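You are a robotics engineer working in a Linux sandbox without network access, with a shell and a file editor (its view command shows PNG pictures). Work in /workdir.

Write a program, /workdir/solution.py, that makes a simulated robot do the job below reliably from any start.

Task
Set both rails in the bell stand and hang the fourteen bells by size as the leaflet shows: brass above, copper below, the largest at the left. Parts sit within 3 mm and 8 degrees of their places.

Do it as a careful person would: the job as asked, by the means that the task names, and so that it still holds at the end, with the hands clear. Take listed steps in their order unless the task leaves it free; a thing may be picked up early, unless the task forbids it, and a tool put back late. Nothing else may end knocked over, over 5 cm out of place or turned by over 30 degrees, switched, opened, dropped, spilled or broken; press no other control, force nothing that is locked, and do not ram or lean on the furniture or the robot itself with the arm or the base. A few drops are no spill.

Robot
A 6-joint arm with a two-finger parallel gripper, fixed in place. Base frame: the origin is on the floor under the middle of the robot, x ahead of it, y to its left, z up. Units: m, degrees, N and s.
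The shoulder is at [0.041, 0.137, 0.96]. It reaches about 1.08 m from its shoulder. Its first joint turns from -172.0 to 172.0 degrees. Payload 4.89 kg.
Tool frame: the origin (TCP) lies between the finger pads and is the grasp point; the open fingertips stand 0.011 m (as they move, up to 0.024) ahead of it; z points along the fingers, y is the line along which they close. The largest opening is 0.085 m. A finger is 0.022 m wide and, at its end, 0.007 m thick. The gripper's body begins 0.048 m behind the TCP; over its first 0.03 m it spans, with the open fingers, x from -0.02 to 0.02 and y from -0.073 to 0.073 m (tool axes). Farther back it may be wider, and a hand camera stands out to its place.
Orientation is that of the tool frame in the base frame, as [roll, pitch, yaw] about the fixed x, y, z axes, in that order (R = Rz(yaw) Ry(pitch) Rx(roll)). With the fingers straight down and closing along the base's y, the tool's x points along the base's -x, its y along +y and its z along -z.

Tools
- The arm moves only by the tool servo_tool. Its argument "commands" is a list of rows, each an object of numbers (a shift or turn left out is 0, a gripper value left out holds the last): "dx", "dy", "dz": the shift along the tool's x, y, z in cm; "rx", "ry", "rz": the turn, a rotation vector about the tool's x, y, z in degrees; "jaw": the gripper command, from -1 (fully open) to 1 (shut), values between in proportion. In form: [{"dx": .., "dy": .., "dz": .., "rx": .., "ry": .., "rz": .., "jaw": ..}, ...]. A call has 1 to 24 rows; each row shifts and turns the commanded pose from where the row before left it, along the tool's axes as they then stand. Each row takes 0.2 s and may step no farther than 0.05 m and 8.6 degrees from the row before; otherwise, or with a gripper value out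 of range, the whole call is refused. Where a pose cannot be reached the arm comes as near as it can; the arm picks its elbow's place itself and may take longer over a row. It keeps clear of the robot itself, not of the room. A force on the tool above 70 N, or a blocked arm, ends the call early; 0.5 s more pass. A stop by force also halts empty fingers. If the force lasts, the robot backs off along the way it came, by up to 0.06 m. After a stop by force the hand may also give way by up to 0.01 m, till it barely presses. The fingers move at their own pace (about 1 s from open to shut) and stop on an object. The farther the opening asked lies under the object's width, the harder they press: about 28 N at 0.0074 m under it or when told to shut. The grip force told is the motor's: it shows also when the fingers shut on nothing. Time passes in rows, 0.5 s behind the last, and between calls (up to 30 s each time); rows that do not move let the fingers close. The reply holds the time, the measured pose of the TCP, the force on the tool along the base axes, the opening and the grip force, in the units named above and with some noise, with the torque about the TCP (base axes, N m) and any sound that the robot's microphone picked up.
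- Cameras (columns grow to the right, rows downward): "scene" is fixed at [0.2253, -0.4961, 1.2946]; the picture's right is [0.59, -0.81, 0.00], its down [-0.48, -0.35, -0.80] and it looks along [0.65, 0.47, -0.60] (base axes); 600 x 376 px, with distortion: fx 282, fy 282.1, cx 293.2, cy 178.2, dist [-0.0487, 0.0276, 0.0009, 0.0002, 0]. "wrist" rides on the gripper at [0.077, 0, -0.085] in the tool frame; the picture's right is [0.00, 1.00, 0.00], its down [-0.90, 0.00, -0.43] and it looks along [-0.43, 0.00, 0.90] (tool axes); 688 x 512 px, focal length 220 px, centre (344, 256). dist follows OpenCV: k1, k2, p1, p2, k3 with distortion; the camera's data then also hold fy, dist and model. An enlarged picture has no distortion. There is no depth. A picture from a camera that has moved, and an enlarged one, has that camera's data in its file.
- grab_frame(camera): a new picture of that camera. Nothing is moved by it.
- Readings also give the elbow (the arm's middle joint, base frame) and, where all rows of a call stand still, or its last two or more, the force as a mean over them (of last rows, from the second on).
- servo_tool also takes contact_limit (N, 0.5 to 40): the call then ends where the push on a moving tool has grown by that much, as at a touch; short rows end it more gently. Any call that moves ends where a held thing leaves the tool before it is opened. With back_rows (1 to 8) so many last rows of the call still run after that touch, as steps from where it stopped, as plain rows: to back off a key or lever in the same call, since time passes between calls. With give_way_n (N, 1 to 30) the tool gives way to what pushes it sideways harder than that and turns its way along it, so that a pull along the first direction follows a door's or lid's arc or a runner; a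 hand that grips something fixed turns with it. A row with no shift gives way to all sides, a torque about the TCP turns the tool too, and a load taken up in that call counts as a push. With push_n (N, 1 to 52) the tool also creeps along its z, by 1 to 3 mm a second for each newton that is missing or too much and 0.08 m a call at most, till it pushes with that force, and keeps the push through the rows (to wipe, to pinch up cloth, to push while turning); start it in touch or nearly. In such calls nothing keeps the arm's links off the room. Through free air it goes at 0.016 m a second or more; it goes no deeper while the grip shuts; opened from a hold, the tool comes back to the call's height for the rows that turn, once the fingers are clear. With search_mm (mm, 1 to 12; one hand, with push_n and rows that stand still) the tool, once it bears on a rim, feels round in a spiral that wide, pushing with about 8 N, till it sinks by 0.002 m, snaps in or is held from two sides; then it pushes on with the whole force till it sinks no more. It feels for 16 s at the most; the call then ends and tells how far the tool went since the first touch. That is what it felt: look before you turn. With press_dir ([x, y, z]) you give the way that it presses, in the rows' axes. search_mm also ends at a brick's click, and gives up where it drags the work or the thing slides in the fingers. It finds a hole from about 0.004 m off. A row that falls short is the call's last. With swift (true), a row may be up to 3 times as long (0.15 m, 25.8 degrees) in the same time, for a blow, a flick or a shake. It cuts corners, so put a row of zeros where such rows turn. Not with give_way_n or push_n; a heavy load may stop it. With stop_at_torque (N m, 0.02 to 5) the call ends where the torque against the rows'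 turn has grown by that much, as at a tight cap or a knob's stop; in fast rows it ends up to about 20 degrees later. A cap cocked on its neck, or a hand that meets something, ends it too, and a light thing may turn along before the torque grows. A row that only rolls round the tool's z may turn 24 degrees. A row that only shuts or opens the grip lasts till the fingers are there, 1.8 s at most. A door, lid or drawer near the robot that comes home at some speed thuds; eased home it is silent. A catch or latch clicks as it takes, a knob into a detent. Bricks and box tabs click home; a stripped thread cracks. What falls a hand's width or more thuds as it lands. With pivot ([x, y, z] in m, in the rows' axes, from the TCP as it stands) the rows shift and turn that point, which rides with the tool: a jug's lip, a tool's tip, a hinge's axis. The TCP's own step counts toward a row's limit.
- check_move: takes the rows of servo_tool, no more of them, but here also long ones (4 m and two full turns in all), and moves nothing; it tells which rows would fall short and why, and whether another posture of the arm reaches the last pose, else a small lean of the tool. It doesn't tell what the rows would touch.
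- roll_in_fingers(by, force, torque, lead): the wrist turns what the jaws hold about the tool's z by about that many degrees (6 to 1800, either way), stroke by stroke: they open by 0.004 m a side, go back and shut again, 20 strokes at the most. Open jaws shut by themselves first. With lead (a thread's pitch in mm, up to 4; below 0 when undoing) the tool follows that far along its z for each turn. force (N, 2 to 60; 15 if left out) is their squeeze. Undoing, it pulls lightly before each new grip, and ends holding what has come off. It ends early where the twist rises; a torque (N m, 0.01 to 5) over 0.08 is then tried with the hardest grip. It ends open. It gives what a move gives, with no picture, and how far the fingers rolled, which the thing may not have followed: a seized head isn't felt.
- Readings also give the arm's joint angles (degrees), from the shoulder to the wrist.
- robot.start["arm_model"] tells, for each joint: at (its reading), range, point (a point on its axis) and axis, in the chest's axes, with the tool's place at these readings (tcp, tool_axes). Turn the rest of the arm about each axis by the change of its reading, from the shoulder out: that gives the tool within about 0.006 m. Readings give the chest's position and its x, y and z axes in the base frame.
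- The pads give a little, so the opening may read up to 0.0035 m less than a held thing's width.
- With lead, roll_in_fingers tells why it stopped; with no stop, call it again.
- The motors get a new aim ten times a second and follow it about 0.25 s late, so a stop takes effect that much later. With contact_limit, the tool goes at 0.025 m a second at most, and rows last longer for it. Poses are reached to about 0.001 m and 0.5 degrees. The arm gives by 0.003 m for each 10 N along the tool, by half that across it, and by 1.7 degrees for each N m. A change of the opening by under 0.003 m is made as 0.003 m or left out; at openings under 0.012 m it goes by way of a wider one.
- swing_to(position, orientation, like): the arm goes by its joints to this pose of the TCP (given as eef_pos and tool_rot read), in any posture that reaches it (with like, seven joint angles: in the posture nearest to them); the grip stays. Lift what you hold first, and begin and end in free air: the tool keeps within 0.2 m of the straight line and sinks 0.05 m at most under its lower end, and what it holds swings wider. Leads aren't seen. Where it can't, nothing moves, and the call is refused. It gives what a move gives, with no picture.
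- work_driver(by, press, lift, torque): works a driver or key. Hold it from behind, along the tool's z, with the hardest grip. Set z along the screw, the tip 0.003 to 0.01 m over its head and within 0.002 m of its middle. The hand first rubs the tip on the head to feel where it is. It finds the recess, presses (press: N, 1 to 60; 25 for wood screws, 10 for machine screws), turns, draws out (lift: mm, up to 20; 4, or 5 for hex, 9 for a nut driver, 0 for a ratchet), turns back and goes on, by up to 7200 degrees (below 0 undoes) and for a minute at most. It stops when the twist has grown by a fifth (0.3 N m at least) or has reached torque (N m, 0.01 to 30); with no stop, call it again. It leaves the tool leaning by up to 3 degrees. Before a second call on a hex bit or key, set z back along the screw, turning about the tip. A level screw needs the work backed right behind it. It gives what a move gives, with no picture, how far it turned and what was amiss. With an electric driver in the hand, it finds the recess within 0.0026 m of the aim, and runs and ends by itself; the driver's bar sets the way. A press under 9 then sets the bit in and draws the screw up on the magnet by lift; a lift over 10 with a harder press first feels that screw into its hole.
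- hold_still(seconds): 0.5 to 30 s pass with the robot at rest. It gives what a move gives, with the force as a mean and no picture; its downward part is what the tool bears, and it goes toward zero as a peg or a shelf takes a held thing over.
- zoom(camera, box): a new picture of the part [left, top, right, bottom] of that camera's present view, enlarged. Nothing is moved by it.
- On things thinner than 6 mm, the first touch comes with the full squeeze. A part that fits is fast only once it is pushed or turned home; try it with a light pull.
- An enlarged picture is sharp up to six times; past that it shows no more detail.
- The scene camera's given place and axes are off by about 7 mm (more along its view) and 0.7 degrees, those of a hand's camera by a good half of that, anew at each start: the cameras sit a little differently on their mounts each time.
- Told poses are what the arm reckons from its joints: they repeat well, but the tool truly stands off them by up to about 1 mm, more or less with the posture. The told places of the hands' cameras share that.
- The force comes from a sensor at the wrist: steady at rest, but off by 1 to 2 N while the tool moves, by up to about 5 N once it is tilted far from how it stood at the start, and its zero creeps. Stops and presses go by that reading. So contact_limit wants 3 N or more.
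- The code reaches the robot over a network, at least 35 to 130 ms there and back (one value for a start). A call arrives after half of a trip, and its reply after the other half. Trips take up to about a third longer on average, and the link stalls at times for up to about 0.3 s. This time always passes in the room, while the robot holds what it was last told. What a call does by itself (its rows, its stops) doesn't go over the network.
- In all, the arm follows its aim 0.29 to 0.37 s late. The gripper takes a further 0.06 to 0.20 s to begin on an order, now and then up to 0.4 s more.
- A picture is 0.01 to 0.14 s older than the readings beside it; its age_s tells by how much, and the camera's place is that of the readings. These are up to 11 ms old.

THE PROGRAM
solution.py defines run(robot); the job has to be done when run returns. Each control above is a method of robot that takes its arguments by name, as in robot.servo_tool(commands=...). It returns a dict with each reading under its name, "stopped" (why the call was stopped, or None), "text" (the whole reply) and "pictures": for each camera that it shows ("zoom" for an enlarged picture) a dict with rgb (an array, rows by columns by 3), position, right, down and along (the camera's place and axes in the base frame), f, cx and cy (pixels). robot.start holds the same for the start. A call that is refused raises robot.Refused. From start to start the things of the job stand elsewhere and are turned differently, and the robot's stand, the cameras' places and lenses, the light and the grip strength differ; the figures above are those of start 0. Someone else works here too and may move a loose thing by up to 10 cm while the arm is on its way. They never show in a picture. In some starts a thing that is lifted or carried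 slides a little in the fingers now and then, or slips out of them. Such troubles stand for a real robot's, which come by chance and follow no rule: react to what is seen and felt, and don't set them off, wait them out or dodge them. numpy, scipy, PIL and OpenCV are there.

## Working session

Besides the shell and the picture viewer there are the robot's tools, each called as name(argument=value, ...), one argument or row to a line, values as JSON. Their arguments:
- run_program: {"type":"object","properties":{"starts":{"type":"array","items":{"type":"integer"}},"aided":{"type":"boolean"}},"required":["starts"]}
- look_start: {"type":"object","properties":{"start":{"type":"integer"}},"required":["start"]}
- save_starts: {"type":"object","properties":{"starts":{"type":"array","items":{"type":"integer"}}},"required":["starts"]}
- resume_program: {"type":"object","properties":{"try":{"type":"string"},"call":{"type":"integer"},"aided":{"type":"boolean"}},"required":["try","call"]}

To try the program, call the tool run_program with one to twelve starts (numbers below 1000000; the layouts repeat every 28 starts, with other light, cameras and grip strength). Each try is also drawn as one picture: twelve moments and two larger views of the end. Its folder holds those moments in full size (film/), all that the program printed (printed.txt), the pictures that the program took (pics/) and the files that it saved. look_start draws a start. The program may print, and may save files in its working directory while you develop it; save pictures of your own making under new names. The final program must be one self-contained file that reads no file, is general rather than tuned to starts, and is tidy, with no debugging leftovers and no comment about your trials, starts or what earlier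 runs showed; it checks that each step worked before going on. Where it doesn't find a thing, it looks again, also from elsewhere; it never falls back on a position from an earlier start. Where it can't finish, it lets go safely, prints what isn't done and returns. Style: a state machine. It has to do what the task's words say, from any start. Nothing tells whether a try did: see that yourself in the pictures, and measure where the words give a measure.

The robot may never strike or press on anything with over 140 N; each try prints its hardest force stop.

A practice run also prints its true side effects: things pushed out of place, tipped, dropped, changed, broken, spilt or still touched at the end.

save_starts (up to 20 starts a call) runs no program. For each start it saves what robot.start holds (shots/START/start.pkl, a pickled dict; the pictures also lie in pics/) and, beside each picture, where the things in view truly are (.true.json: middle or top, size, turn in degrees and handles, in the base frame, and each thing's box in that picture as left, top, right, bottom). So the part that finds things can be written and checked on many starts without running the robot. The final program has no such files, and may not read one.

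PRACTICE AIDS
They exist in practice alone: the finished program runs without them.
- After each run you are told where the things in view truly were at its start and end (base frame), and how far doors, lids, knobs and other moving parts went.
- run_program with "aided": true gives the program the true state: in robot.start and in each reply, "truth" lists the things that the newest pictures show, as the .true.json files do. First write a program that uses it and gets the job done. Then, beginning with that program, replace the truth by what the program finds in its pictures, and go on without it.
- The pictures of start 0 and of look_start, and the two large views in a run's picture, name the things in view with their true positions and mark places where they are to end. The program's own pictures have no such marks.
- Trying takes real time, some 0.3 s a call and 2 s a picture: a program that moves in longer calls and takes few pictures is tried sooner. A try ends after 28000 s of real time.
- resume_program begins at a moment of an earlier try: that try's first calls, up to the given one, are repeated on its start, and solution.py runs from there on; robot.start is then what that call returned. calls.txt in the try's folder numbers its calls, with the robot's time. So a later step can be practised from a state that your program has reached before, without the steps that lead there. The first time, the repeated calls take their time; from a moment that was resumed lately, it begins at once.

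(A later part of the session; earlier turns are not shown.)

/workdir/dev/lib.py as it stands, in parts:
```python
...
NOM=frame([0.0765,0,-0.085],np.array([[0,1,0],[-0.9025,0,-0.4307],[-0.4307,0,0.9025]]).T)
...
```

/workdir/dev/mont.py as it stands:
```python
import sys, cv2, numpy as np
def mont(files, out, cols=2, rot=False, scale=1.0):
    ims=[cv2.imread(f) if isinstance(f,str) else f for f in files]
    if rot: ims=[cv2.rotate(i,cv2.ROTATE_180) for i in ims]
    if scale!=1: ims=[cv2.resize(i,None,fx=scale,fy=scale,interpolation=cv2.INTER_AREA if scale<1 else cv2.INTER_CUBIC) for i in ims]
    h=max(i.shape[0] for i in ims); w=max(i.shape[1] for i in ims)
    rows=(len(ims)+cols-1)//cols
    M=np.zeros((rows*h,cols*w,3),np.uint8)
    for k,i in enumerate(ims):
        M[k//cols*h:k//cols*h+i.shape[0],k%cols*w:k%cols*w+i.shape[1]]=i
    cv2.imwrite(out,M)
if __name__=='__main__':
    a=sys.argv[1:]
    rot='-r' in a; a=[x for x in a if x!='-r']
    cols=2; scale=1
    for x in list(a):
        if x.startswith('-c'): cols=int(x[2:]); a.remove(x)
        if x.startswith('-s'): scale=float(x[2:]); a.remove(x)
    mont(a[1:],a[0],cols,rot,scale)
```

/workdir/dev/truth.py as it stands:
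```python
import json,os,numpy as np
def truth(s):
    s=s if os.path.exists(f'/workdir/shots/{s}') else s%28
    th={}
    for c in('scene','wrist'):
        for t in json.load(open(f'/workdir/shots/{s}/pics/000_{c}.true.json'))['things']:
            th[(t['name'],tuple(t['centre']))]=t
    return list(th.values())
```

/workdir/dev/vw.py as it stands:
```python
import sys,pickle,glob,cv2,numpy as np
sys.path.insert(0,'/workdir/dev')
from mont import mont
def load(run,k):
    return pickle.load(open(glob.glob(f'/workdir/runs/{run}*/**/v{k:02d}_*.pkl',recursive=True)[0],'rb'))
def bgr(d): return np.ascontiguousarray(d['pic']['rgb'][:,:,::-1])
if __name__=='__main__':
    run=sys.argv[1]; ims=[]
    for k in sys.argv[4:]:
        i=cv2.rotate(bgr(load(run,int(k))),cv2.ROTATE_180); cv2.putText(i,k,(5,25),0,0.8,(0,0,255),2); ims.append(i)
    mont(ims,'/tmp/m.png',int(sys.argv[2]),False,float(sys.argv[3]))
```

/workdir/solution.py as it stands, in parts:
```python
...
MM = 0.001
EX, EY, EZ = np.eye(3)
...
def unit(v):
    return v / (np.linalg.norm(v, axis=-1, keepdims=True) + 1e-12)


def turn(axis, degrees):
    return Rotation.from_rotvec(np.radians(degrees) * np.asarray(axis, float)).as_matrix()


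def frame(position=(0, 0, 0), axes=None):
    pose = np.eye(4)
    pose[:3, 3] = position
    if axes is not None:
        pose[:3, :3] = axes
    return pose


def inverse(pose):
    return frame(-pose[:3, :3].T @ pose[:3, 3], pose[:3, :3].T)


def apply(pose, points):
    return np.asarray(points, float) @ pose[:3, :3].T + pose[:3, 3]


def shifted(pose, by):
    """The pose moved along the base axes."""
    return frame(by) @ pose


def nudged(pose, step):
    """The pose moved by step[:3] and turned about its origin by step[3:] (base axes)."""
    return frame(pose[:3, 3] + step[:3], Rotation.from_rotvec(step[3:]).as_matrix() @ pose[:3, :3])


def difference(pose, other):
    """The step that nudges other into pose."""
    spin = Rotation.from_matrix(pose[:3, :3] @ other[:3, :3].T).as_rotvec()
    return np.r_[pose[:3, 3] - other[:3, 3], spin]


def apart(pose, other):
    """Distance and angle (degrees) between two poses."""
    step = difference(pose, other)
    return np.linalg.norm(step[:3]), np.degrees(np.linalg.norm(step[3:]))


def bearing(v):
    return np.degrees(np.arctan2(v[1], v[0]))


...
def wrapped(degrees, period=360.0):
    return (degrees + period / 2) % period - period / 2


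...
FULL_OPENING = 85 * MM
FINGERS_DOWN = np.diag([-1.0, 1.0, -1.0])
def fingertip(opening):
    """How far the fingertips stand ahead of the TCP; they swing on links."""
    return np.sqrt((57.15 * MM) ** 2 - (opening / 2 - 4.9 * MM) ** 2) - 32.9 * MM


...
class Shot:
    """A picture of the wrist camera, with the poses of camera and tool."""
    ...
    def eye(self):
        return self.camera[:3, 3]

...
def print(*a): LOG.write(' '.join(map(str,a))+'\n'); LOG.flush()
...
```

```bash
cd /workdir && df -h . | tail -1
cat > src/40_arm.py <<'E'


# ------------------------------------------------------------------ the arm

def tool_axes(heading, lean=0.0, cant=0.0):
    """Fingers down, then leaned forward and canted to the left; the camera looks toward heading."""
    return turn(EZ, heading) @ turn(EX, cant) @ turn(EY, -lean) @ FINGERS_DOWN


def between(start, end, stride, swing=8.0):
    """Poses on the straight way from start to end, the last one being end."""
    distance, angle = apart(end, start)
    count = int(np.ceil(max(distance / stride, angle / swing, 1)))
    step = difference(end, start)
    return [nudged(start, step * (i + 1) / count) for i in range(count)]


class Linkage:
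    """Closed-form kinematics of the arm with its elbow up."""

    def __init__(self, start):
        model = start["arm_model"]
        chest = np.array(start["chest position"])
        points, axes = chest + np.array(model["point"]), np.array(model["axis"])
        self.base = points[0]
        self.offset = (points[5] - points[0]) @ axes[1]
        self.upper, self.fore = (np.linalg.norm(np.cross(points[b] - points[a], axes[1]))
                                 for a, b in ((1, 3), (3, 4)))
        self.wrist = (points[5] - points[6]) @ axes[5]
        self.hand = (chest + model["tcp"] - points[5]) @ axes[6]
        self.roll_limit = model["range"][6][1] - 8
        self.fold_limit = model["range"][3][1] - 10

    def cross_axis(self, tool):
        """The direction of the shoulder's, elbow's and first wrist joint's axes."""
        out = tool[:3, 3] - self.hand * tool[:3, 2] - self.base
        pan = bearing(out) - np.degrees(np.arcsin(min(self.offset / np.hypot(*out[:2]), 1)))
        return turn(EZ, pan) @ EY

    def roll(self, tool):
        """The last joint's turn from its middle, counter-clockwise from above."""
        cross = self.cross_axis(tool)
        return np.degrees(np.arctan2(-cross @ tool[:3, 0], cross @ tool[:3, 1]))

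    def joints(self, tool):
        """The joints' places from the flange to the shoulder; None if the pose is out of reach."""
        cross, along = self.cross_axis(tool), tool[:3, 2]
        third = tool[:3, 3] - self.hand * along
        second = third + self.wrist * unit(np.cross(cross, along))
        first = second - self.offset * cross
        span = np.linalg.norm(first - self.base)
        fold = np.degrees(np.arccos(np.clip(
            (span ** 2 - self.upper ** 2 - self.fore ** 2) / (2 * self.upper * self.fore), -1, 1)))
        if not 18 < fold < self.fold_limit or abs(cross @ along) > 0.92 or abs(self.roll(tool)) > self.roll_limit:
            return None
        rise = np.degrees(np.arccos((span ** 2 + self.upper ** 2 - self.fore ** 2) / (2 * span * self.upper)))
        elbow = self.base + self.upper * turn(cross, -rise) @ unit(first - self.base)
        return np.array([third + 0.1 * along, third, second, first, elbow, self.base])

    def reaches(self, tool):
        return self.joints(tool) is not None


class Arm:
    """Motion, grip and pictures in terms of poses of the base frame."""

    def __init__(self, robot):
        self.robot, self.reading = robot, robot.start
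        self.linkage = Linkage(robot.start)
        self.lens = robot.start["pictures"]["wrist"]
        self.mount = inverse(self.pose) @ self.told_camera(self.lens)
        self.mount_error = np.eye(4)

    @property
    def pose(self):
        axes = Rotation.from_euler("xyz", self.reading["tool_rot"], degrees=True).as_matrix()
        return frame(self.reading["eef_pos"], axes)

    @property
    def opening(self):
        return max(self.reading["gripper_width"], 0.0)

    @property
    def force(self):
        return np.array(self.reading.get("mean force", self.reading["force"]))

    @property
    def holding(self):
        return self.opening > 2 * MM and self.reading["grip_force"] > 8

    def move(self, *poses, stride=40 * MM, swing=8.0, opening=None, touch=None, rest=0):
        """Goes through the poses; with touch, only until it feels so many newtons. False if stopped."""
        rows, last = [], self.pose
        for goal in poses:
            for pose in between(last, goal, stride, swing):
                step = difference(inverse(last) @ pose, np.eye(4))
                values = np.r_[100 * step[:3], np.degrees(step[3:])].tolist()
                rows.append(dict(zip(("dx", "dy", "dz", "rx", "ry", "rz"), values)))
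                last = pose
        rows += [{"dx": 0.0} for _ in range(rest)]
        if opening is not None:
            rows[0]["jaw"] = self.jaw(opening)
        limit = {"contact_limit": touch} if touch else {}
        for first in range(0, len(rows), 24):
            self.reading = self.robot.servo_tool(commands=rows[first:first + 24], **limit)
            if self.reading["stopped"]:
                return False
        return True

    def trim(self, pose):
        """Takes out what a longer move fell short by."""
        for _ in range(2):
            distance, angle = apart(pose, self.pose)
            if distance < 0.7 * MM and angle < 0.5:
                break
            self.move(pose, stride=5 * MM, rest=1)

    @staticmethod
    def jaw(opening):
        return float(np.clip(1 - 2 * opening / FULL_OPENING, -1, 1))

    def grip(self, opening):
        self.reading = self.robot.servo_tool(commands=[{"jaw": self.jaw(opening)}, {"dx": 0.0}, {"dx": 0.0}])

    @staticmethod
    def told_camera(picture):
        axes = np.array([picture[name] for name in ("right", "down", "along")]).T
        return frame(picture["position"], Rotation.from_matrix(axes).as_matrix())

    def viewpoint(self, target, distance, heading, lean, below=12.0):
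        """The tool pose that has the target so many degrees off the camera's axis, away from the fingers."""
        axes = tool_axes(heading, lean)
        sight = axes @ self.mount[:3, :3] @ turn(EX, below) @ EZ
        return frame(target - distance * sight - axes @ self.mount[:3, 3], axes)

    def shoot(self, target=None, radius=None):
        """A wrist picture; with a target, enlarged on a ball of that radius round it."""
        if target is None:
            picture = self.robot.grab_frame(camera="wrist")["pictures"]["wrist"]
        else:
            local = apply(inverse(self.pose @ self.mount @ self.mount_error), target)
            size = np.array(self.lens["rgb"].shape[1::-1])
            scale = self.lens["f"] / max(local[2], 0.03)
            half = size / 2 * np.clip(2 * scale * radius / size[1], 1 / 5, 0.9)
            middle = np.clip([self.lens["cx"], self.lens["cy"]] + scale * local[:2], half, size - half)
            window = [int(round(v)) for v in np.r_[middle - half, middle + half]]
            picture = self.robot.zoom(camera="wrist", box=window)["pictures"]["zoom"]
        told = self.told_camera(picture)
        return Shot(picture, told @ self.mount_error, told @ inverse(self.mount), self.opening)
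E
cat > dev/rec.py <<'E'


# ---- development recorder
import pickle as _pk, builtins as _b, time as _t
_LOG=open('log.txt','w'); _META=[]
def log(*a): _LOG.write(' '.join(map(str,a))+'\n'); _LOG.flush()
class _Rec:
    def __init__(s,r): s.r=r; s.start=r.start; s.Refused=r.Refused; s.last=r.start; s.tag=''; s.n=0; s.truth=r.start.get('truth')
    def __getattr__(s,name):
        def f(**kw):
            out=getattr(s.r,name)(**kw); s.n+=1
            if 'truth' in out: s.truth=out['truth']
            if 'eef_pos' in out:
                s.last=out
                if out['stopped'] or out.get('heard'): log('   [call',s.n,'t',out['time'],str(out['stopped']).split(';')[0],out.get('heard',''),out['eef_pos'],out['force'],']')
            for p in out['pictures'].values():
                _META.append(dict(pic={k:v for k,v in p.items() if k!='rgb'},tag=s.tag,call=s.n,truth=out.get('truth'),last={k:s.last[k] for k in('eef_pos','tool_rot','gripper_width','grip_force','time','joint angles','elbow')}))
                _pk.dump(_META,open('meta.pkl','wb'))
            return out
        return f
E
cat > dev/exp4.py <<'E'
def run(robot):
    robot=_Rec(robot); a=Arm(robot); th=robot.start['truth']; rng=np.random.default_rng(int(abs(a.pose[1,3])*1e4))
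    def up(z=1.06): a.move(frame([*a.pose[:2,3],max(z,a.pose[2,3])],a.pose[:3,:3]))
    def look(tag,t,d,h,l,r,**k):
        for l in (l,l+10,l+20,l+30):
            T=a.viewpoint(t,d,h,l,**k)
            if a.linkage.reaches(T): break
        else: log('unreach',tag); return
        a.move(T,rest=1); robot.tag=tag; a.shoot(t if r else None,r)
        J=a.linkage.joints(a.pose); log(tag,T[:3,3].round(3),np.round(apart(T,a.pose),4),J is not None and (J[4]-a.reading['elbow']).round(3),round(a.linkage.roll(a.pose)),a.reading['joint angles'])
    up(1.1); a.move(frame([0.55,0,1.15],tool_axes(0,22)),rest=1); robot.tag='over'; a.shoot()
    st=[t for t in robot.truth if t['name']=='bell stand'][0]; S=frame([*st['centre'][:2],0.74],turn(EZ,st['yaw']+90))
    c=apply(S,[0,0,0.08])
    for h,l,d in ((0,30,0.30),(55,20,0.36),(0,-5,0.33),(-55,20,0.36)): look('cal',c,d,h,l,0.21)
    c=apply(S,[-0.19,0,0.03])
    for h,l,d in ((-50,15,0.3),(0,-10,0.27),(50,15,0.3)): look('rails',c,d,h,l,0.19)
    def survey(tag,c,r=0.19):
        for h,l in ((-50,22),(0,-5),(50,22)): look(tag,c,0.34,h+bearing(c)*0.5,l,r)
    survey('brass',apply(S,[-0.09,0.36,0.03])); 
    def drops(metal,side):
        B=[t for t in th if t['name'].startswith(metal) and t['tilt']==0 and np.hypot(*t['centre'][:2])<0.93]
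        for k,i in enumerate(rng.permutation(len(B))[:4]):
            t=B[i]; h=wrapped(t['yaw']+90,180)
            G=frame([*t['centre'][:2],t['foot_top_z'][1]-0.0106],tool_axes(h,10))@frame([0,0,0.007-fingertip(0.021)])
            up(1.0); a.move(frame([*G[:2,3],1.0],G[:3,:3]),opening=0.04); a.move(shifted(G,0.03*EZ)); a.move(G,stride=0.01); a.grip(0)
            a.move(shifted(G,0.09*EZ)); robot.tag='held'; a.shoot(apply(a.pose,[0,0,0.03]),0.035)
            p=apply(S,[rng.uniform(-0.17,-0.04),side*rng.uniform(0.28,0.4),0.16]) if k<2 else apply(S,[rng.uniform(-0.11,-0.02),side*rng.uniform(0.02,0.12),0.16])
            a.move(frame([*a.pose[:2,3],1.03],G[:3,:3]),frame([*p[:2],1.03],tool_axes(0,10))); a.move(frame(p,tool_axes(rng.uniform(-20,20),45,rng.uniform(-20,20)))); a.grip(0.085)
        up()
    drops('brass',1); survey('brass2',apply(S,[-0.09,0.36,0.03])); up()
    a.move(frame(apply(S,[-0.2,-0.2,0.33]),tool_axes(0,10)))
    survey('copper',apply(S,[-0.09,-0.36,0.03])); drops('copper',-1); survey('copper2',apply(S,[-0.09,-0.36,0.03])); up()
    survey('mid',apply(S,[-0.09,0,0.03]))
E
cat src/[1234]0*.py dev/rec.py dev/exp4.py > solution.py; python3 - <<'E'
exec(open('/workdir/dev/lib.py').read())
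class R: pass
M=[]
for s in range(32):
    r=R(); r.start=pickle.load(open(f'shots/{s}/start.pkl','rb')); a=Arm(r); L=a.linkage
    M.append(np.r_[difference(a.mount,NOM)*1000,L.base,L.offset,L.upper,L.fore,L.wrist,L.hand,L.joints(a.pose)[4]-r.start['elbow'],L.roll(a.pose)+r.start['joint angles'][6]])
print(np.mean(M,0),np.std(M,0),sep='\n')
E
```

```text
/dev/vda        252G  1.8G   80G   3% /
[ 0.4376 -0.163  -0.1114  0.056   0.3579 -0.1573  0.06   -0.      0.96    0.134   0.425   0.392   0.1     0.242  -0.0012 -0.0061  0.     -0.0076]
[0.6025 0.5013 0.2026 0.7529 0.9941 0.9245 0.0001 0.0001 0.0001 0.     0.     0.     0.     0.     0.0033 0.001  0.0003 0.0471]
```

run_program(
  starts=[6,18,21,23,25,9],
  aided=true,
)

```text
start 6: the program ran to its end; ended at 222 s after 132 calls; force stops 0; side effects: none; picture: runs/009_start6/film.png
truly, at the start (base frame, m): bell stand middle [0.885, 0.04, 0.845], turned -90.0 degrees; hook rail middle [0.636, 0.007, 0.76], turned -94.0 degrees; hook rail middle [0.727, 0.04, 0.769], turned -90.0 degrees; brass cone bell middle [0.789, 0.463, 0.779], turned 164.0 degrees; brass cone bell middle [0.705, 0.37, 0.778], turned -42.0 degrees; brass cone bell middle [0.962, 0.422, 0.77], turned -169.0 degrees; brass cone bell middle [0.775, 0.332, 0.774], turned -90.0 degrees; brass cone bell middle [0.83, 0.392, 0.772], turned -90.0 degrees; brass cone bell middle [0.885, 0.337, 0.77], turned -90.0 degrees; brass cone bell middle [0.666, 0.446, 0.768], turned -180.0 degrees; copper cow bell middle [0.885, -0.367, 0.779], turned -90.0 degrees; copper cow bell middle [0.675, -0.281, 0.777], turned 149.0 degrees; copper cow bell middle [0.751, -0.267, 0.775], turned -40.0 degrees; copper cow bell middle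 [0.83, -0.312, 0.773], turned -90.0 degrees; copper cow bell middle [0.908, -0.283, 0.771], turned -10.0 degrees; copper cow bell middle [0.666, -0.35, 0.769], turned 44.0 degrees
truly, at the end (base frame, m): bell stand middle [0.885, 0.04, 0.845], turned -90.0 degrees; hook rail middle [0.636, 0.007, 0.76], turned -94.0 degrees; hook rail middle [0.727, 0.04, 0.769], turned -90.0 degrees; brass cone bell middle [0.78, 0.115, 0.779], turned 107.0 degrees; brass cone bell middle [0.705, 0.37, 0.778], turned -42.0 degrees; brass cone bell middle [0.962, 0.422, 0.77], turned -169.0 degrees; brass cone bell middle [0.814, 0.421, 0.774], turned -96.0 degrees; brass cone bell middle [0.828, 0.114, 0.786], turned -68.0 degrees; brass cone bell middle [0.885, 0.337, 0.77], turned -90.0 degrees; brass cone bell middle [0.65, 0.484, 0.757], turned -163.0 degrees; copper cow bell middle [0.885, -0.367, 0.779], turned -90.0 degrees; copper cow bell middle [0.78, -0.052, 0.759], turned 23.0 degrees; copper cow bell middle [0.684, -0.242, 0.754], turned -100.0 degrees; copper cow bell middle [0.814, -0.025, 0.767], turned 124.0 degrees; copper cow bell middle [0.908, -0.283, 0.771], turned -10.0 degrees; copper cow bell middle [0.745, -0.344, 0.769], turned 123.0 degrees

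start 18: the program ran to its end; ended at 207 s after 132 calls; force stops 0; side effects: none; picture: runs/009_start18/film.png
truly, at the start (base frame, m): bell stand middle [0.885, -0.057, 0.845], turned -86.0 degrees; hook rail middle [0.652, -0.069, 0.769], turned -89.0 degrees; hook rail middle [0.712, -0.068, 0.769], turned -89.0 degrees; brass cone bell middle [0.715, 0.332, 0.779], turned 74.0 degrees; brass cone bell middle [0.691, 0.251, 0.778], turned -93.0 degrees; brass cone bell middle [0.863, 0.34, 0.776], turned 178.0 degrees; brass cone bell middle [0.747, 0.242, 0.774], turned 7.0 degrees; brass cone bell middle [0.833, 0.289, 0.772], turned -93.0 degrees; brass cone bell middle [0.861, 0.23, 0.77], turned -149.0 degrees; brass cone bell middle [0.605, 0.356, 0.751], turned 0.0 degrees; copper cow bell middle [0.885, -0.465, 0.779], turned -86.0 degrees; copper cow bell middle [0.719, -0.387, 0.777], turned -16.0 degrees; copper cow bell middle [0.768, -0.358, 0.775], turned -86.0 degrees; copper cow bell middle [0.827, -0.414, 0.773], turned -86.0 degrees; copper cow bell middle [0.874, -0.372, 0.771], turned -140.0 degrees; copper cow bell middle [0.687, -0.453, 0.769], turned 25.0 degrees
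truly, at the end (base frame, m): bell stand middle [0.885, -0.057, 0.845], turned -86.0 degrees; hook rail middle [0.652, -0.069, 0.769], turned -89.0 degrees; hook rail middle [0.709, -0.068, 0.769], turned -88.0 degrees; brass cone bell middle [0.738, 0.305, 0.779], turned 70.0 degrees; brass cone bell middle [0.762, 0.009, 0.756], turned -113.0 degrees; brass cone bell middle [0.863, 0.34, 0.776], turned 178.0 degrees; brass cone bell middle [0.763, 0.23, 0.756], turned 174.0 degrees; brass cone bell middle [0.792, 0.334, 0.772], turned -93.0 degrees; brass cone bell middle [0.861, 0.23, 0.77], turned -149.0 degrees; brass cone bell middle [0.605, 0.356, 0.751], turned 0.0 degrees; copper cow bell middle [0.885, -0.465, 0.779], turned -86.0 degrees; copper cow bell middle [0.733, -0.402, 0.756], turned -87.0 degrees; copper cow bell middle [0.763, -0.029, 0.754], turned 103.0 degrees; copper cow bell middle [0.826, -0.101, 0.767], turned 171.0 degrees; copper cow bell middle [0.874, -0.372, 0.771], turned -139.0 degrees; copper cow bell middle [0.843, -0.373, 0.769], turned 58.0 degrees

start 21: the program ran to its end; ended at 215 s after 132 calls; force stops 0; side effects: none; picture: runs/009_start21/film.png
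truly, at the start (base frame, m): bell stand middle [0.785, -0.06, 0.845], turned -90.0 degrees; hook rail middle [0.525, -0.08, 0.759], turned -95.0 degrees; hook rail middle [0.627, -0.052, 0.769], turned -95.0 degrees; brass cone bell middle [0.669, 0.364, 0.779], turned 87.0 degrees; brass cone bell middle [0.599, 0.245, 0.778], turned 40.0 degrees; brass cone bell middle [0.781, 0.366, 0.776], turned -168.0 degrees; brass cone bell middle [0.671, 0.27, 0.774], turned -32.0 degrees; brass cone bell middle [0.73, 0.293, 0.772], turned -91.0 degrees; brass cone bell middle [0.75, 0.231, 0.77], turned 173.0 degrees; brass cone bell middle [0.581, 0.321, 0.768], turned -118.0 degrees; copper cow bell middle [0.78, -0.471, 0.779], turned -92.0 degrees; copper cow bell middle [0.588, -0.365, 0.777], turned -92.0 degrees; copper cow bell middle [0.649, -0.376, 0.775], turned 126.0 degrees; copper cow bell middle [0.721, -0.436, 0.773], turned 8.0 degrees; copper cow bell middle [0.806, -0.382, 0.771], turned -90.0 degrees; copper cow bell middle [0.585, -0.455, 0.769], turned -92.0 degrees
truly, at the end (base frame, m): bell stand middle [0.785, -0.06, 0.845], turned -90.0 degrees; hook rail middle [0.525, -0.08, 0.759], turned -95.0 degrees; hook rail middle [0.622, -0.051, 0.769], turned -96.0 degrees; brass cone bell middle [0.669, 0.364, 0.779], turned 87.0 degrees; brass cone bell middle [0.683, 0.034, 0.778], turned 37.0 degrees; brass cone bell middle [0.67, 0.002, 0.774], turned -134.0 degrees; brass cone bell middle [0.714, 0.354, 0.774], turned -105.0 degrees; brass cone bell middle [0.75, 0.231, 0.77], turned 173.0 degrees; brass cone bell middle [0.581, 0.321, 0.768], turned -118.0 degrees; copper cow bell middle [0.78, -0.471, 0.779], turned -92.0 degrees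; copper cow bell middle [0.649, -0.203, 0.772], turned -70.0 degrees; copper cow bell middle [0.721, -0.399, 0.775], turned 82.0 degrees; copper cow bell middle [0.668, -0.444, 0.753], turned 86.0 degrees; copper cow bell middle [0.806, -0.382, 0.771], turned -90.0 degrees; copper cow bell middle [0.693, -0.09, 0.752], turned -98.0 degrees; copper cow bell middle [0.67, -0.473, 0.767], turned -92.0 degrees

start 23: the program ran to its end; ended at 213 s after 132 calls; force stops 0; side effects: none; picture: runs/009_start23/film.png
truly, at the start (base frame, m): bell stand middle [0.885, 0.083, 0.845], turned -89.0 degrees; hook rail middle [0.657, 0.094, 0.769], turned -89.0 degrees; hook rail middle [0.74, 0.04, 0.767], turned -85.0 degrees; brass cone bell middle [0.739, 0.507, 0.779], turned 98.0 degrees; brass cone bell middle [0.69, 0.397, 0.778], turned -90.0 degrees; brass cone bell middle [0.973, 0.499, 0.77], turned -116.0 degrees; brass cone bell middle [0.746, 0.391, 0.774], turned 6.0 degrees; brass cone bell middle [0.83, 0.442, 0.772], turned -90.0 degrees; brass cone bell middle [0.885, 0.387, 0.77], turned -90.0 degrees; brass cone bell middle [0.669, 0.521, 0.768], turned -129.0 degrees; copper cow bell middle [0.885, -0.317, 0.779], turned -90.0 degrees; copper cow bell middle [0.69, -0.217, 0.777], turned -90.0 degrees; copper cow bell middle [0.8, -0.209, 0.775], turned -22.0 degrees; copper cow bell middle [0.83, -0.262, 0.773], turned -90.0 degrees; copper cow bell middle [0.885, -0.207, 0.771], turned -90.0 degrees; copper cow bell middle [0.709, -0.282, 0.769], turned 154.0 degrees
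truly, at the end (base frame, m): bell stand middle [0.885, 0.083, 0.845], turned -89.0 degrees; hook rail middle [0.657, 0.094, 0.769], turned -89.0 degrees; hook rail middle [0.736, 0.039, 0.767], turned -85.0 degrees; brass cone bell middle [0.776, 0.074, 0.775], turned -113.0 degrees; brass cone bell middle [0.741, 0.434, 0.778], turned -90.0 degrees; brass cone bell middle [0.973, 0.499, 0.77], turned -116.0 degrees; brass cone bell middle [0.792, 0.182, 0.76], turned 97.0 degrees; brass cone bell middle [0.83, 0.442, 0.772], turned -90.0 degrees; brass cone bell middle [0.885, 0.387, 0.77], turned -90.0 degrees; brass cone bell middle [0.747, 0.329, 0.747], turned 92.0 degrees; copper cow bell middle [0.885, -0.317, 0.779], turned -90.0 degrees; copper cow bell middle [0.781, -0.022, 0.777], turned -101.0 degrees; copper cow bell middle [0.753, -0.259, 0.754], turned -83.0 degrees; copper cow bell middle [0.787, -0.259, 0.772], turned -83.0 degrees; copper cow bell middle [0.885, -0.207, 0.771], turned -90.0 degrees; copper cow bell middle [0.792, -0.022, 0.745], turned -25.0 degrees

start 25: the program ran to its end; ended at 191 s after 122 calls; force stops 0; side effects: none; picture: runs/009_start25/film.png
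truly, at the start (base frame, m): bell stand middle [0.935, 0.04, 0.845], turned -90.0 degrees; hook rail middle [0.717, 0.053, 0.769], turned -92.0 degrees; hook rail middle [0.777, 0.051, 0.769], turned -92.0 degrees; brass cone bell middle [0.825, 0.452, 0.779], turned -90.0 degrees; brass cone bell middle [0.74, 0.347, 0.778], turned -90.0 degrees; brass cone bell middle [1.004, 0.453, 0.77], turned 31.0 degrees; brass cone bell middle [0.801, 0.338, 0.774], turned -73.0 degrees; brass cone bell middle [0.879, 0.383, 0.772], turned 28.0 degrees; brass cone bell middle [0.935, 0.337, 0.77], turned -90.0 degrees; brass cone bell middle [0.762, 0.422, 0.768], turned 41.0 degrees; copper cow bell middle [0.941, -0.359, 0.779], turned -85.0 degrees; copper cow bell middle [0.724, -0.276, 0.777], turned 112.0 degrees; copper cow bell middle [0.794, -0.268, 0.775], turned -45.0 degrees; copper cow bell middle [0.867, -0.282, 0.773], turned 61.0 degrees; copper cow bell middle [0.913, -0.228, 0.771], turned -24.0 degrees; copper cow bell middle [0.746, -0.366, 0.769], turned -85.0 degrees
truly, at the end (base frame, m): bell stand middle [0.935, 0.04, 0.845], turned -90.0 degrees; hook rail middle [0.717, 0.053, 0.769], turned -92.0 degrees; hook rail middle [0.776, 0.051, 0.769], turned -92.0 degrees; brass cone bell middle [0.825, 0.452, 0.779], turned -90.0 degrees; brass cone bell middle [0.891, 0.128, 0.792], turned -84.0 degrees; brass cone bell middle [1.004, 0.453, 0.77], turned 31.0 degrees; brass cone bell middle [0.93, 0.368, 0.774], turned -75.0 degrees; brass cone bell middle [0.882, 0.383, 0.772], turned 28.0 degrees; brass cone bell middle [0.937, 0.334, 0.77], turned -93.0 degrees; brass cone bell middle [0.798, 0.338, 0.768], turned 115.0 degrees; copper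 cow bell middle [0.941, -0.359, 0.779], turned -85.0 degrees; copper cow bell middle [0.834, -0.233, 0.758], turned 155.0 degrees; copper cow bell middle [0.83, 0.062, 0.753], turned -170.0 degrees; copper cow bell middle [0.868, -0.24, 0.773], turned 92.0 degrees; copper cow bell middle [0.913, -0.228, 0.771], turned -24.0 degrees; copper cow bell middle [0.836, -0.038, 0.745], turned 151.0 degrees

start 9: the program ran to its end; ended at 220 s after 132 calls; force stops 0; side effects: none; picture: runs/009_start9/film.png
truly, at the start (base frame, m): bell stand middle [0.789, -0.053, 0.845], turned -92.0 degrees; hook rail middle [0.567, -0.057, 0.769], turned -88.0 degrees; hook rail middle [0.627, -0.055, 0.769], turned -88.0 degrees; brass cone bell middle [0.659, 0.362, 0.779], turned 80.0 degrees; brass cone bell middle [0.59, 0.247, 0.778], turned -90.0 degrees; brass cone bell middle [0.791, 0.313, 0.776], turned -64.0 degrees; brass cone bell middle [0.681, 0.24, 0.774], turned -4.0 degrees; brass cone bell middle [0.73, 0.292, 0.772], turned -90.0 degrees; brass cone bell middle [0.785, 0.237, 0.77], turned -90.0 degrees; brass cone bell middle [0.526, 0.315, 0.762], turned 151.0 degrees; copper cow bell middle [0.725, -0.484, 0.779], turned 164.0 degrees; copper cow bell middle [0.567, -0.369, 0.777], turned -93.0 degrees; copper cow bell middle [0.63, -0.359, 0.775], turned 50.0 degrees; copper cow bell middle [0.702, -0.408, 0.773], turned -5.0 degrees; copper cow bell middle [0.732, -0.344, 0.771], turned 68.0 degrees; copper cow bell middle [0.597, -0.45, 0.769], turned -28.0 degrees
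truly, at the end (base frame, m): bell stand middle [0.789, -0.053, 0.845], turned -92.0 degrees; hook rail middle [0.567, -0.057, 0.769], turned -88.0 degrees; hook rail middle [0.624, -0.056, 0.769], turned -87.0 degrees; brass cone bell middle [0.658, 0.362, 0.779], turned 81.0 degrees; brass cone bell middle [0.709, 0.316, 0.76], turned -4.0 degrees; brass cone bell middle [0.673, 0.019, 0.755], turned -101.0 degrees; brass cone bell middle [0.681, -0.034, 0.752], turned -10.0 degrees; brass cone bell middle [0.731, 0.292, 0.772], turned -90.0 degrees; brass cone bell middle [0.704, 0.383, 0.758], turned 122.0 degrees; brass cone bell middle [0.526, 0.315, 0.762], turned 151.0 degrees; copper cow bell middle [0.749, -0.437, 0.779], turned 82.0 degrees; copper cow bell middle [0.567, -0.369, 0.777], turned -93.0 degrees; copper cow bell middle [0.78, -0.355, 0.757], turned 42.0 degrees; copper cow bell middle [0.643, -0.135, 0.787], turned -82.0 degrees; copper cow bell middle [0.731, -0.344, 0.771], turned 70.0 degrees; copper cow bell middle [0.687, -0.181, 0.745], turned -177.0 degrees
```

```bash
cd /workdir; ls; ls src dev runs | head -80; wc -l src/*
```

```text
dev
pics
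runs
shots
solution.py
src
start0
tab.py
dev:
ba.py
base.py
ev.py
exp1.py
exp2.py
exp3.py
exp4.py
exparm.py
geo.py
lib.py
mont.py
rec.py
t1.py
t2.py
truth.py
vw.py

runs:
002_start1
004_start0
005_start0
006_start0
007_start0
007_start1
007_start2
007_start3
008_start0
008_start1
008_start13
008_start14
008_start3
008_start7
009_start18
009_start21
009_start23
009_start25
009_start6
009_start9

src:
10_geometry.py
20_parts.py
30_vision.py
40_arm.py
  126 src/10_geometry.py
  153 src/20_parts.py
  123 src/30_vision.py
  149 src/40_arm.py
  551 total
```

```bash
cd /workdir; cat src/10_geometry.py src/20_parts.py
```

```text
import itertools
from dataclasses import dataclass, field

import cv2
import numpy as np
from scipy import ndimage
from scipy.optimize import linear_sum_assignment
from scipy.spatial.transform import Rotation

MM = 0.001
EX, EY, EZ = np.eye(3)


# ------------------------------------------------------------------ geometry

def unit(v):
    return v / (np.linalg.norm(v, axis=-1, keepdims=True) + 1e-12)


def turn(axis, degrees):
    return Rotation.from_rotvec(np.radians(degrees) * np.asarray(axis, float)).as_matrix()


def frame(position=(0, 0, 0), axes=None):
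    pose = np.eye(4)
    pose[:3, 3] = position
    if axes is not None:
        pose[:3, :3] = axes
    return pose


def inverse(pose):
    return frame(-pose[:3, :3].T @ pose[:3, 3], pose[:3, :3].T)


def apply(pose, points):
    return np.asarray(points, float) @ pose[:3, :3].T + pose[:3, 3]


def shifted(pose, by):
    """The pose moved along the base axes."""
    return frame(by) @ pose


def nudged(pose, step):
    """The pose moved by step[:3] and turned about its origin by step[3:] (base axes)."""
    return frame(pose[:3, 3] + step[:3], Rotation.from_rotvec(step[3:]).as_matrix() @ pose[:3, :3])


def difference(pose, other):
    """The step that nudges other into pose."""
    spin = Rotation.from_matrix(pose[:3, :3] @ other[:3, :3].T).as_rotvec()
    return np.r_[pose[:3, 3] - other[:3, 3], spin]


def apart(pose, other):
    """Distance and angle (degrees) between two poses."""
    step = difference(pose, other)
    return np.linalg.norm(step[:3]), np.degrees(np.linalg.norm(step[3:]))


def bearing(v):
    return np.degrees(np.arctan2(v[1], v[0]))


def angle_between(a, b):
    return np.degrees(np.arccos(np.clip(unit(a) @ unit(b), -1, 1)))


def wrapped(degrees, period=360.0):
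    return (degrees + period / 2) % period - period / 2


def leeway(shift_mm, turn_degrees):
    """How far a pose may be off: three shifts and three turns."""
    return np.r_[np.broadcast_to(shift_mm, 3) * MM, np.radians(np.broadcast_to(turn_degrees, 3))]


def box(x, y, z):
    """Lower and upper corner of a box that is given by three spans in mm."""
    return np.sort(np.array([x, y, z], float), axis=1).T * MM


def behind_boxes(eye, points, boxes, grow):
    """Which points the boxes, grown by so much, hide from the eye."""
    rays = (points - eye)[:, None, :]
    rays = np.where(abs(rays) < 1e-9, 1e-9, rays)
    a, b = (boxes[:, 0] - grow - eye) / rays, (boxes[:, 1] + grow - eye) / rays
    enter, leave = np.minimum(a, b).max(2), np.maximum(a, b).min(2)
    return ((enter < leave) & (enter < 1) & (leave > 0)).any(1)


def gap_to_boxes(points, boxes):
    """Distance of each point to the nearest box, below zero inside one."""
    out = np.maximum(boxes[:, 0] - points[:, None], points[:, None] - boxes[:, 1])
    return (np.linalg.norm(np.maximum(out, 0), axis=2) + np.minimum(out.max(2), 0)).min(1)


def along_lines(lines, spacing):
    """Evenly spread points on straight lines, and the lines' directions there."""
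    lines = np.asarray(lines, float)
    spans = lines[:, 1] - lines[:, 0]
    lengths = np.linalg.norm(spans, axis=1) + 1e-12
    ends = np.cumsum(lengths)
    marks = np.arange(spacing / 2, ends[-1], spacing)
    which = np.searchsorted(ends, marks)
    short = (ends[which] - marks) / lengths[which]
    return lines[which, 1] - spans[which] * short[:, None], unit(spans[which])


def box_edges(corners, axes=(0, 1, 2)):
    lines = []
    for axis in axes:
        for sides in itertools.product((0, 1), repeat=2):
            lines.append([corners[np.insert(sides, axis, end), range(3)] for end in (0, 1)])
    return lines


def joined(*outlines):
    return tuple(np.concatenate(part) for part in zip(*outlines))


def wire_outline(eye, core, directions, radius):
    """Both visible borders of a round wire."""
    across = radius * unit(np.cross(directions, core - eye))
    return np.r_[core + across, core - across], np.r_[directions, directions]


# ------------------------------------------------------------------ the parts
# Each part gives its outline in its own frame: the edge points that can be seen
# from an eye, with the edges' directions. x points to the back, y to the left.

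class Stand:
    """Origin: on the table under the middle of the board."""

    BOARD = box((-71.5, 71.5), (-220, 220), (0, 24))
    POSTS = {"brass": (50.5, 211.0), "copper": (-14.5, 111.0)}     # x and top, mm
    SLOT_DEPTH = 24.0

    def __init__(self):
        solids, shafts, crowns = [self.BOARD], [], []
        for (x, top), side in itertools.product(self.POSTS.values(), (1, -1)):
            floor = top - self.SLOT_DEPTH
            inner, end, lip, outer = (side * y for y in (190.5, 205.4, 208.4, 212.4))
            solids.append(box((x - 15, x + 15), (inner, side * 212), (24, floor)))
            shafts += box_edges(solids[-1], axes=[2])
            solids.append(box((x - 15.4, x + 15.4), (end, outer), (floor, top - 4.5)))
            solids.append(box((x - 15.4, x + 15.4), (lip, outer), (floor, top)))
            crowns += [[(x - 15.4, y, top), (x + 15.4, y, top)] for y in (lip, outer)]
            for way in (1, -1):
                wall, rim, face = (x + way * d for d in (8.4, 11.4, 15.4))
                solids.append(box((wall, face), (inner, end), (floor, top - 4.5)))
                solids.append(box((rim, face), (inner, end), (floor, top)))
                crowns += [[(at, inner, top), (at, end, top)] for at in (rim, face)]
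                crowns += [[(face, y, floor), (face, y, top)] for y in (inner, outer)]
                crowns += [[(rim, inner, top), (face, inner, top)],
                           [(face, lip, top), (face, outer, top)],
                           [(wall, inner, floor), (wall, inner, top - 4.5)]]
        self.solids = np.array(solids)
        self.edges = joined(along_lines(box_edges(self.BOARD), 8 * MM), along_lines(shafts, 6 * MM),
                            along_lines(np.array(crowns) * MM, 2 * MM))

    def outline(self, eye):
        points, directions = self.edges
        seen = ~behind_boxes(eye, points, self.solids, -0.2 * MM)
        return points[seen], directions[seen]

    def seat(self, metal):
        """Where the rail for this metal's bells belongs."""
        x, top = self.POSTS[metal]
        return frame(np.array([x, 0, top - self.SLOT_DEPTH]) * MM + Rail.BAR[1, 2] * EZ)


class Rail:
    """Origin: the middle of the bar. The hooks point to the front."""

    BAR = box((-7.9, 7.9), (-204.8, 204.8), (-10.9, 10.9))
    HOOK = np.array([(-8, 0, -1.6), (-26.2, 0, -4.3), (-41.2, 0, 3.2)]) * MM       # root, bend, tip
    HOOK_RADIUS = 1.5 * MM
    PITCH = 55.5 * MM

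    def __init__(self):
        self.solids = self.BAR[None]
        self.edges = joined(along_lines(box_edges(self.BAR, axes=[1]), 8 * MM),
                            along_lines(box_edges(self.BAR, axes=[0, 2]), 3 * MM))
        hooks = [self.hook(rank) for rank in range(7)]
        self.wires = along_lines([hook[i:i + 2] for hook in hooks for i in (0, 1)], 3 * MM)

    def hook(self, rank):
        """Root, bend and tip of a hook, counted from the left."""
        return self.HOOK + (3 - rank) * self.PITCH * EY

    def outline(self, eye):
        hooks = np.array([self.hook(rank) for rank in range(7)])
        sight = hooks[:, 2] - eye
        across = unit(np.cross(hooks[:, 2] - hooks[:, 1], sight))
        tips = hooks[:, 2] + self.HOOK_RADIUS * unit(np.cross(sight, across))
        points, directions = joined(self.edges, wire_outline(eye, *self.wires, self.HOOK_RADIUS),
                                    (tips, across))
        seen = ~behind_boxes(eye, points, self.solids, -0.2 * MM)
        return points[seen], directions[seen]


class Bell:
    """Origin: the middle of the ring. x goes through the ring, the body hangs along -z."""

    RING, WIRE = 8.9 * MM, 1.7 * MM

    def __init__(self, metal, rank):
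        self.metal, self.rank = metal, rank
        self.name = f"{metal} bell {rank + 1}"
        size = ((48 if metal == "brass" else 46) - 4 * rank) * MM
        height = 0.95 * size
        self.drop = height + 10.5 * MM          # from the ring's middle to the mouth
        if metal == "brass":
            around = np.radians(np.arange(0, 360, 10))
            section = np.c_[np.cos(around), np.sin(around)] * size / 2
            profile = [(1.01, 0.0), (0.97, 0.06), (0.5, 0.82), (0.43, 0.93), (0.12, 1.0)]
        else:
            section = np.array([(1, 1), (-1, 1), (-1, -1), (1, -1)]) * (0.7, 1) * size / 2
            profile = [(1.015, 0.0), (0.62, 0.91), (0.56, 1.0)]
        self.levels = np.array([np.c_[section * wide, np.full(len(section), high * height - self.drop)]
                                for wide, high in profile])
        self.body = self.levels.reshape(-1, 3)
        around = np.radians(np.arange(-60, 241, 12))
        self.ring = self.RING * np.c_[0 * around, np.cos(around), np.sin(around)]
        self.ring_directions = np.c_[0 * around, -np.sin(around), np.cos(around)]

    def body_outline(self, eye):
        sight = unit(self.body.mean(0) - eye)
        side = unit(np.cross(sight, (0.3, 0.5, 0.1)))
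        rays = self.body - eye
        flat = np.c_[rays @ side, rays @ np.cross(sight, side)] / (rays @ sight)[:, None]
        rim = self.body[cv2.convexHull(np.float32(flat * 1000), returnPoints=False)[:, 0]]
        return along_lines(np.stack([rim, np.roll(rim, -1, axis=0)], axis=1), self.drop / 24)

    def ring_outline(self, eye):
        points, directions = wire_outline(eye, self.ring, self.ring_directions, self.WIRE)
        cores = self.ring - eye
        missed_by = (cores ** 2).sum(1) - (unit(points - eye) @ cores.T) ** 2
        seen = missed_by.min(1) > (0.9 * self.WIRE) ** 2
        return points[seen], directions[seen]

    def outline(self, eye):
        return joined(self.body_outline(eye), self.ring_outline(eye))


STAND, RAIL = Stand(), Rail()
METALS = ("brass", "copper")
BELLS = [Bell(metal, rank) for metal in METALS for rank in range(7)]


# ------------------------------------------------------------------ the hand

FULL_OPENING = 85 * MM
FINGERS_DOWN = np.diag([-1.0, 1.0, -1.0])


def fingertip(opening):
    """How far the fingertips stand ahead of the TCP; they swing on links."""
    return np.sqrt((57.15 * MM) ** 2 - (opening / 2 - 4.9 * MM) ** 2) - 32.9 * MM


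def hand_boxes(opening):
    """Fingers, links, body, and last the camera, in the tool frame."""
    half, tip = opening / 2 / MM, fingertip(opening) / MM
    boxes = []
    for side in (1, -1):
        boxes += [box((-11, 11), (side * half, side * (half + 7.5)), (tip - 38, tip)),
                  box((-8, 8), (side * (half + 2), side * (half + 14)), (tip - 45, tip - 8)),
                  box((-19, 19), (side * (half + 1), side * (half + 17)), (tip - 64, tip - 40)),
                  box((-13, 13), (side * (half + 2), side * (half + 34)), (tip - 64, tip - 42)),
                  box((-19, 19), (side * 7, side * (half + 18)), (-75, tip - 60)),
                  box((-14, 14), (side * 7, side * (45 + 0.6 * half)), (-60, tip - 58))]
    boxes += [box((-20, 20), (-64 - 0.22 * half, 64 + 0.22 * half), (-100, -50)),
              box((-39, 39), (-43, 43), (-200, -86)),
              box((-56, -30), (-20, 20), (-127, -87)),
              box((30, 100), (-16, 16), (-126, -78))]
    return np.array(boxes)
```

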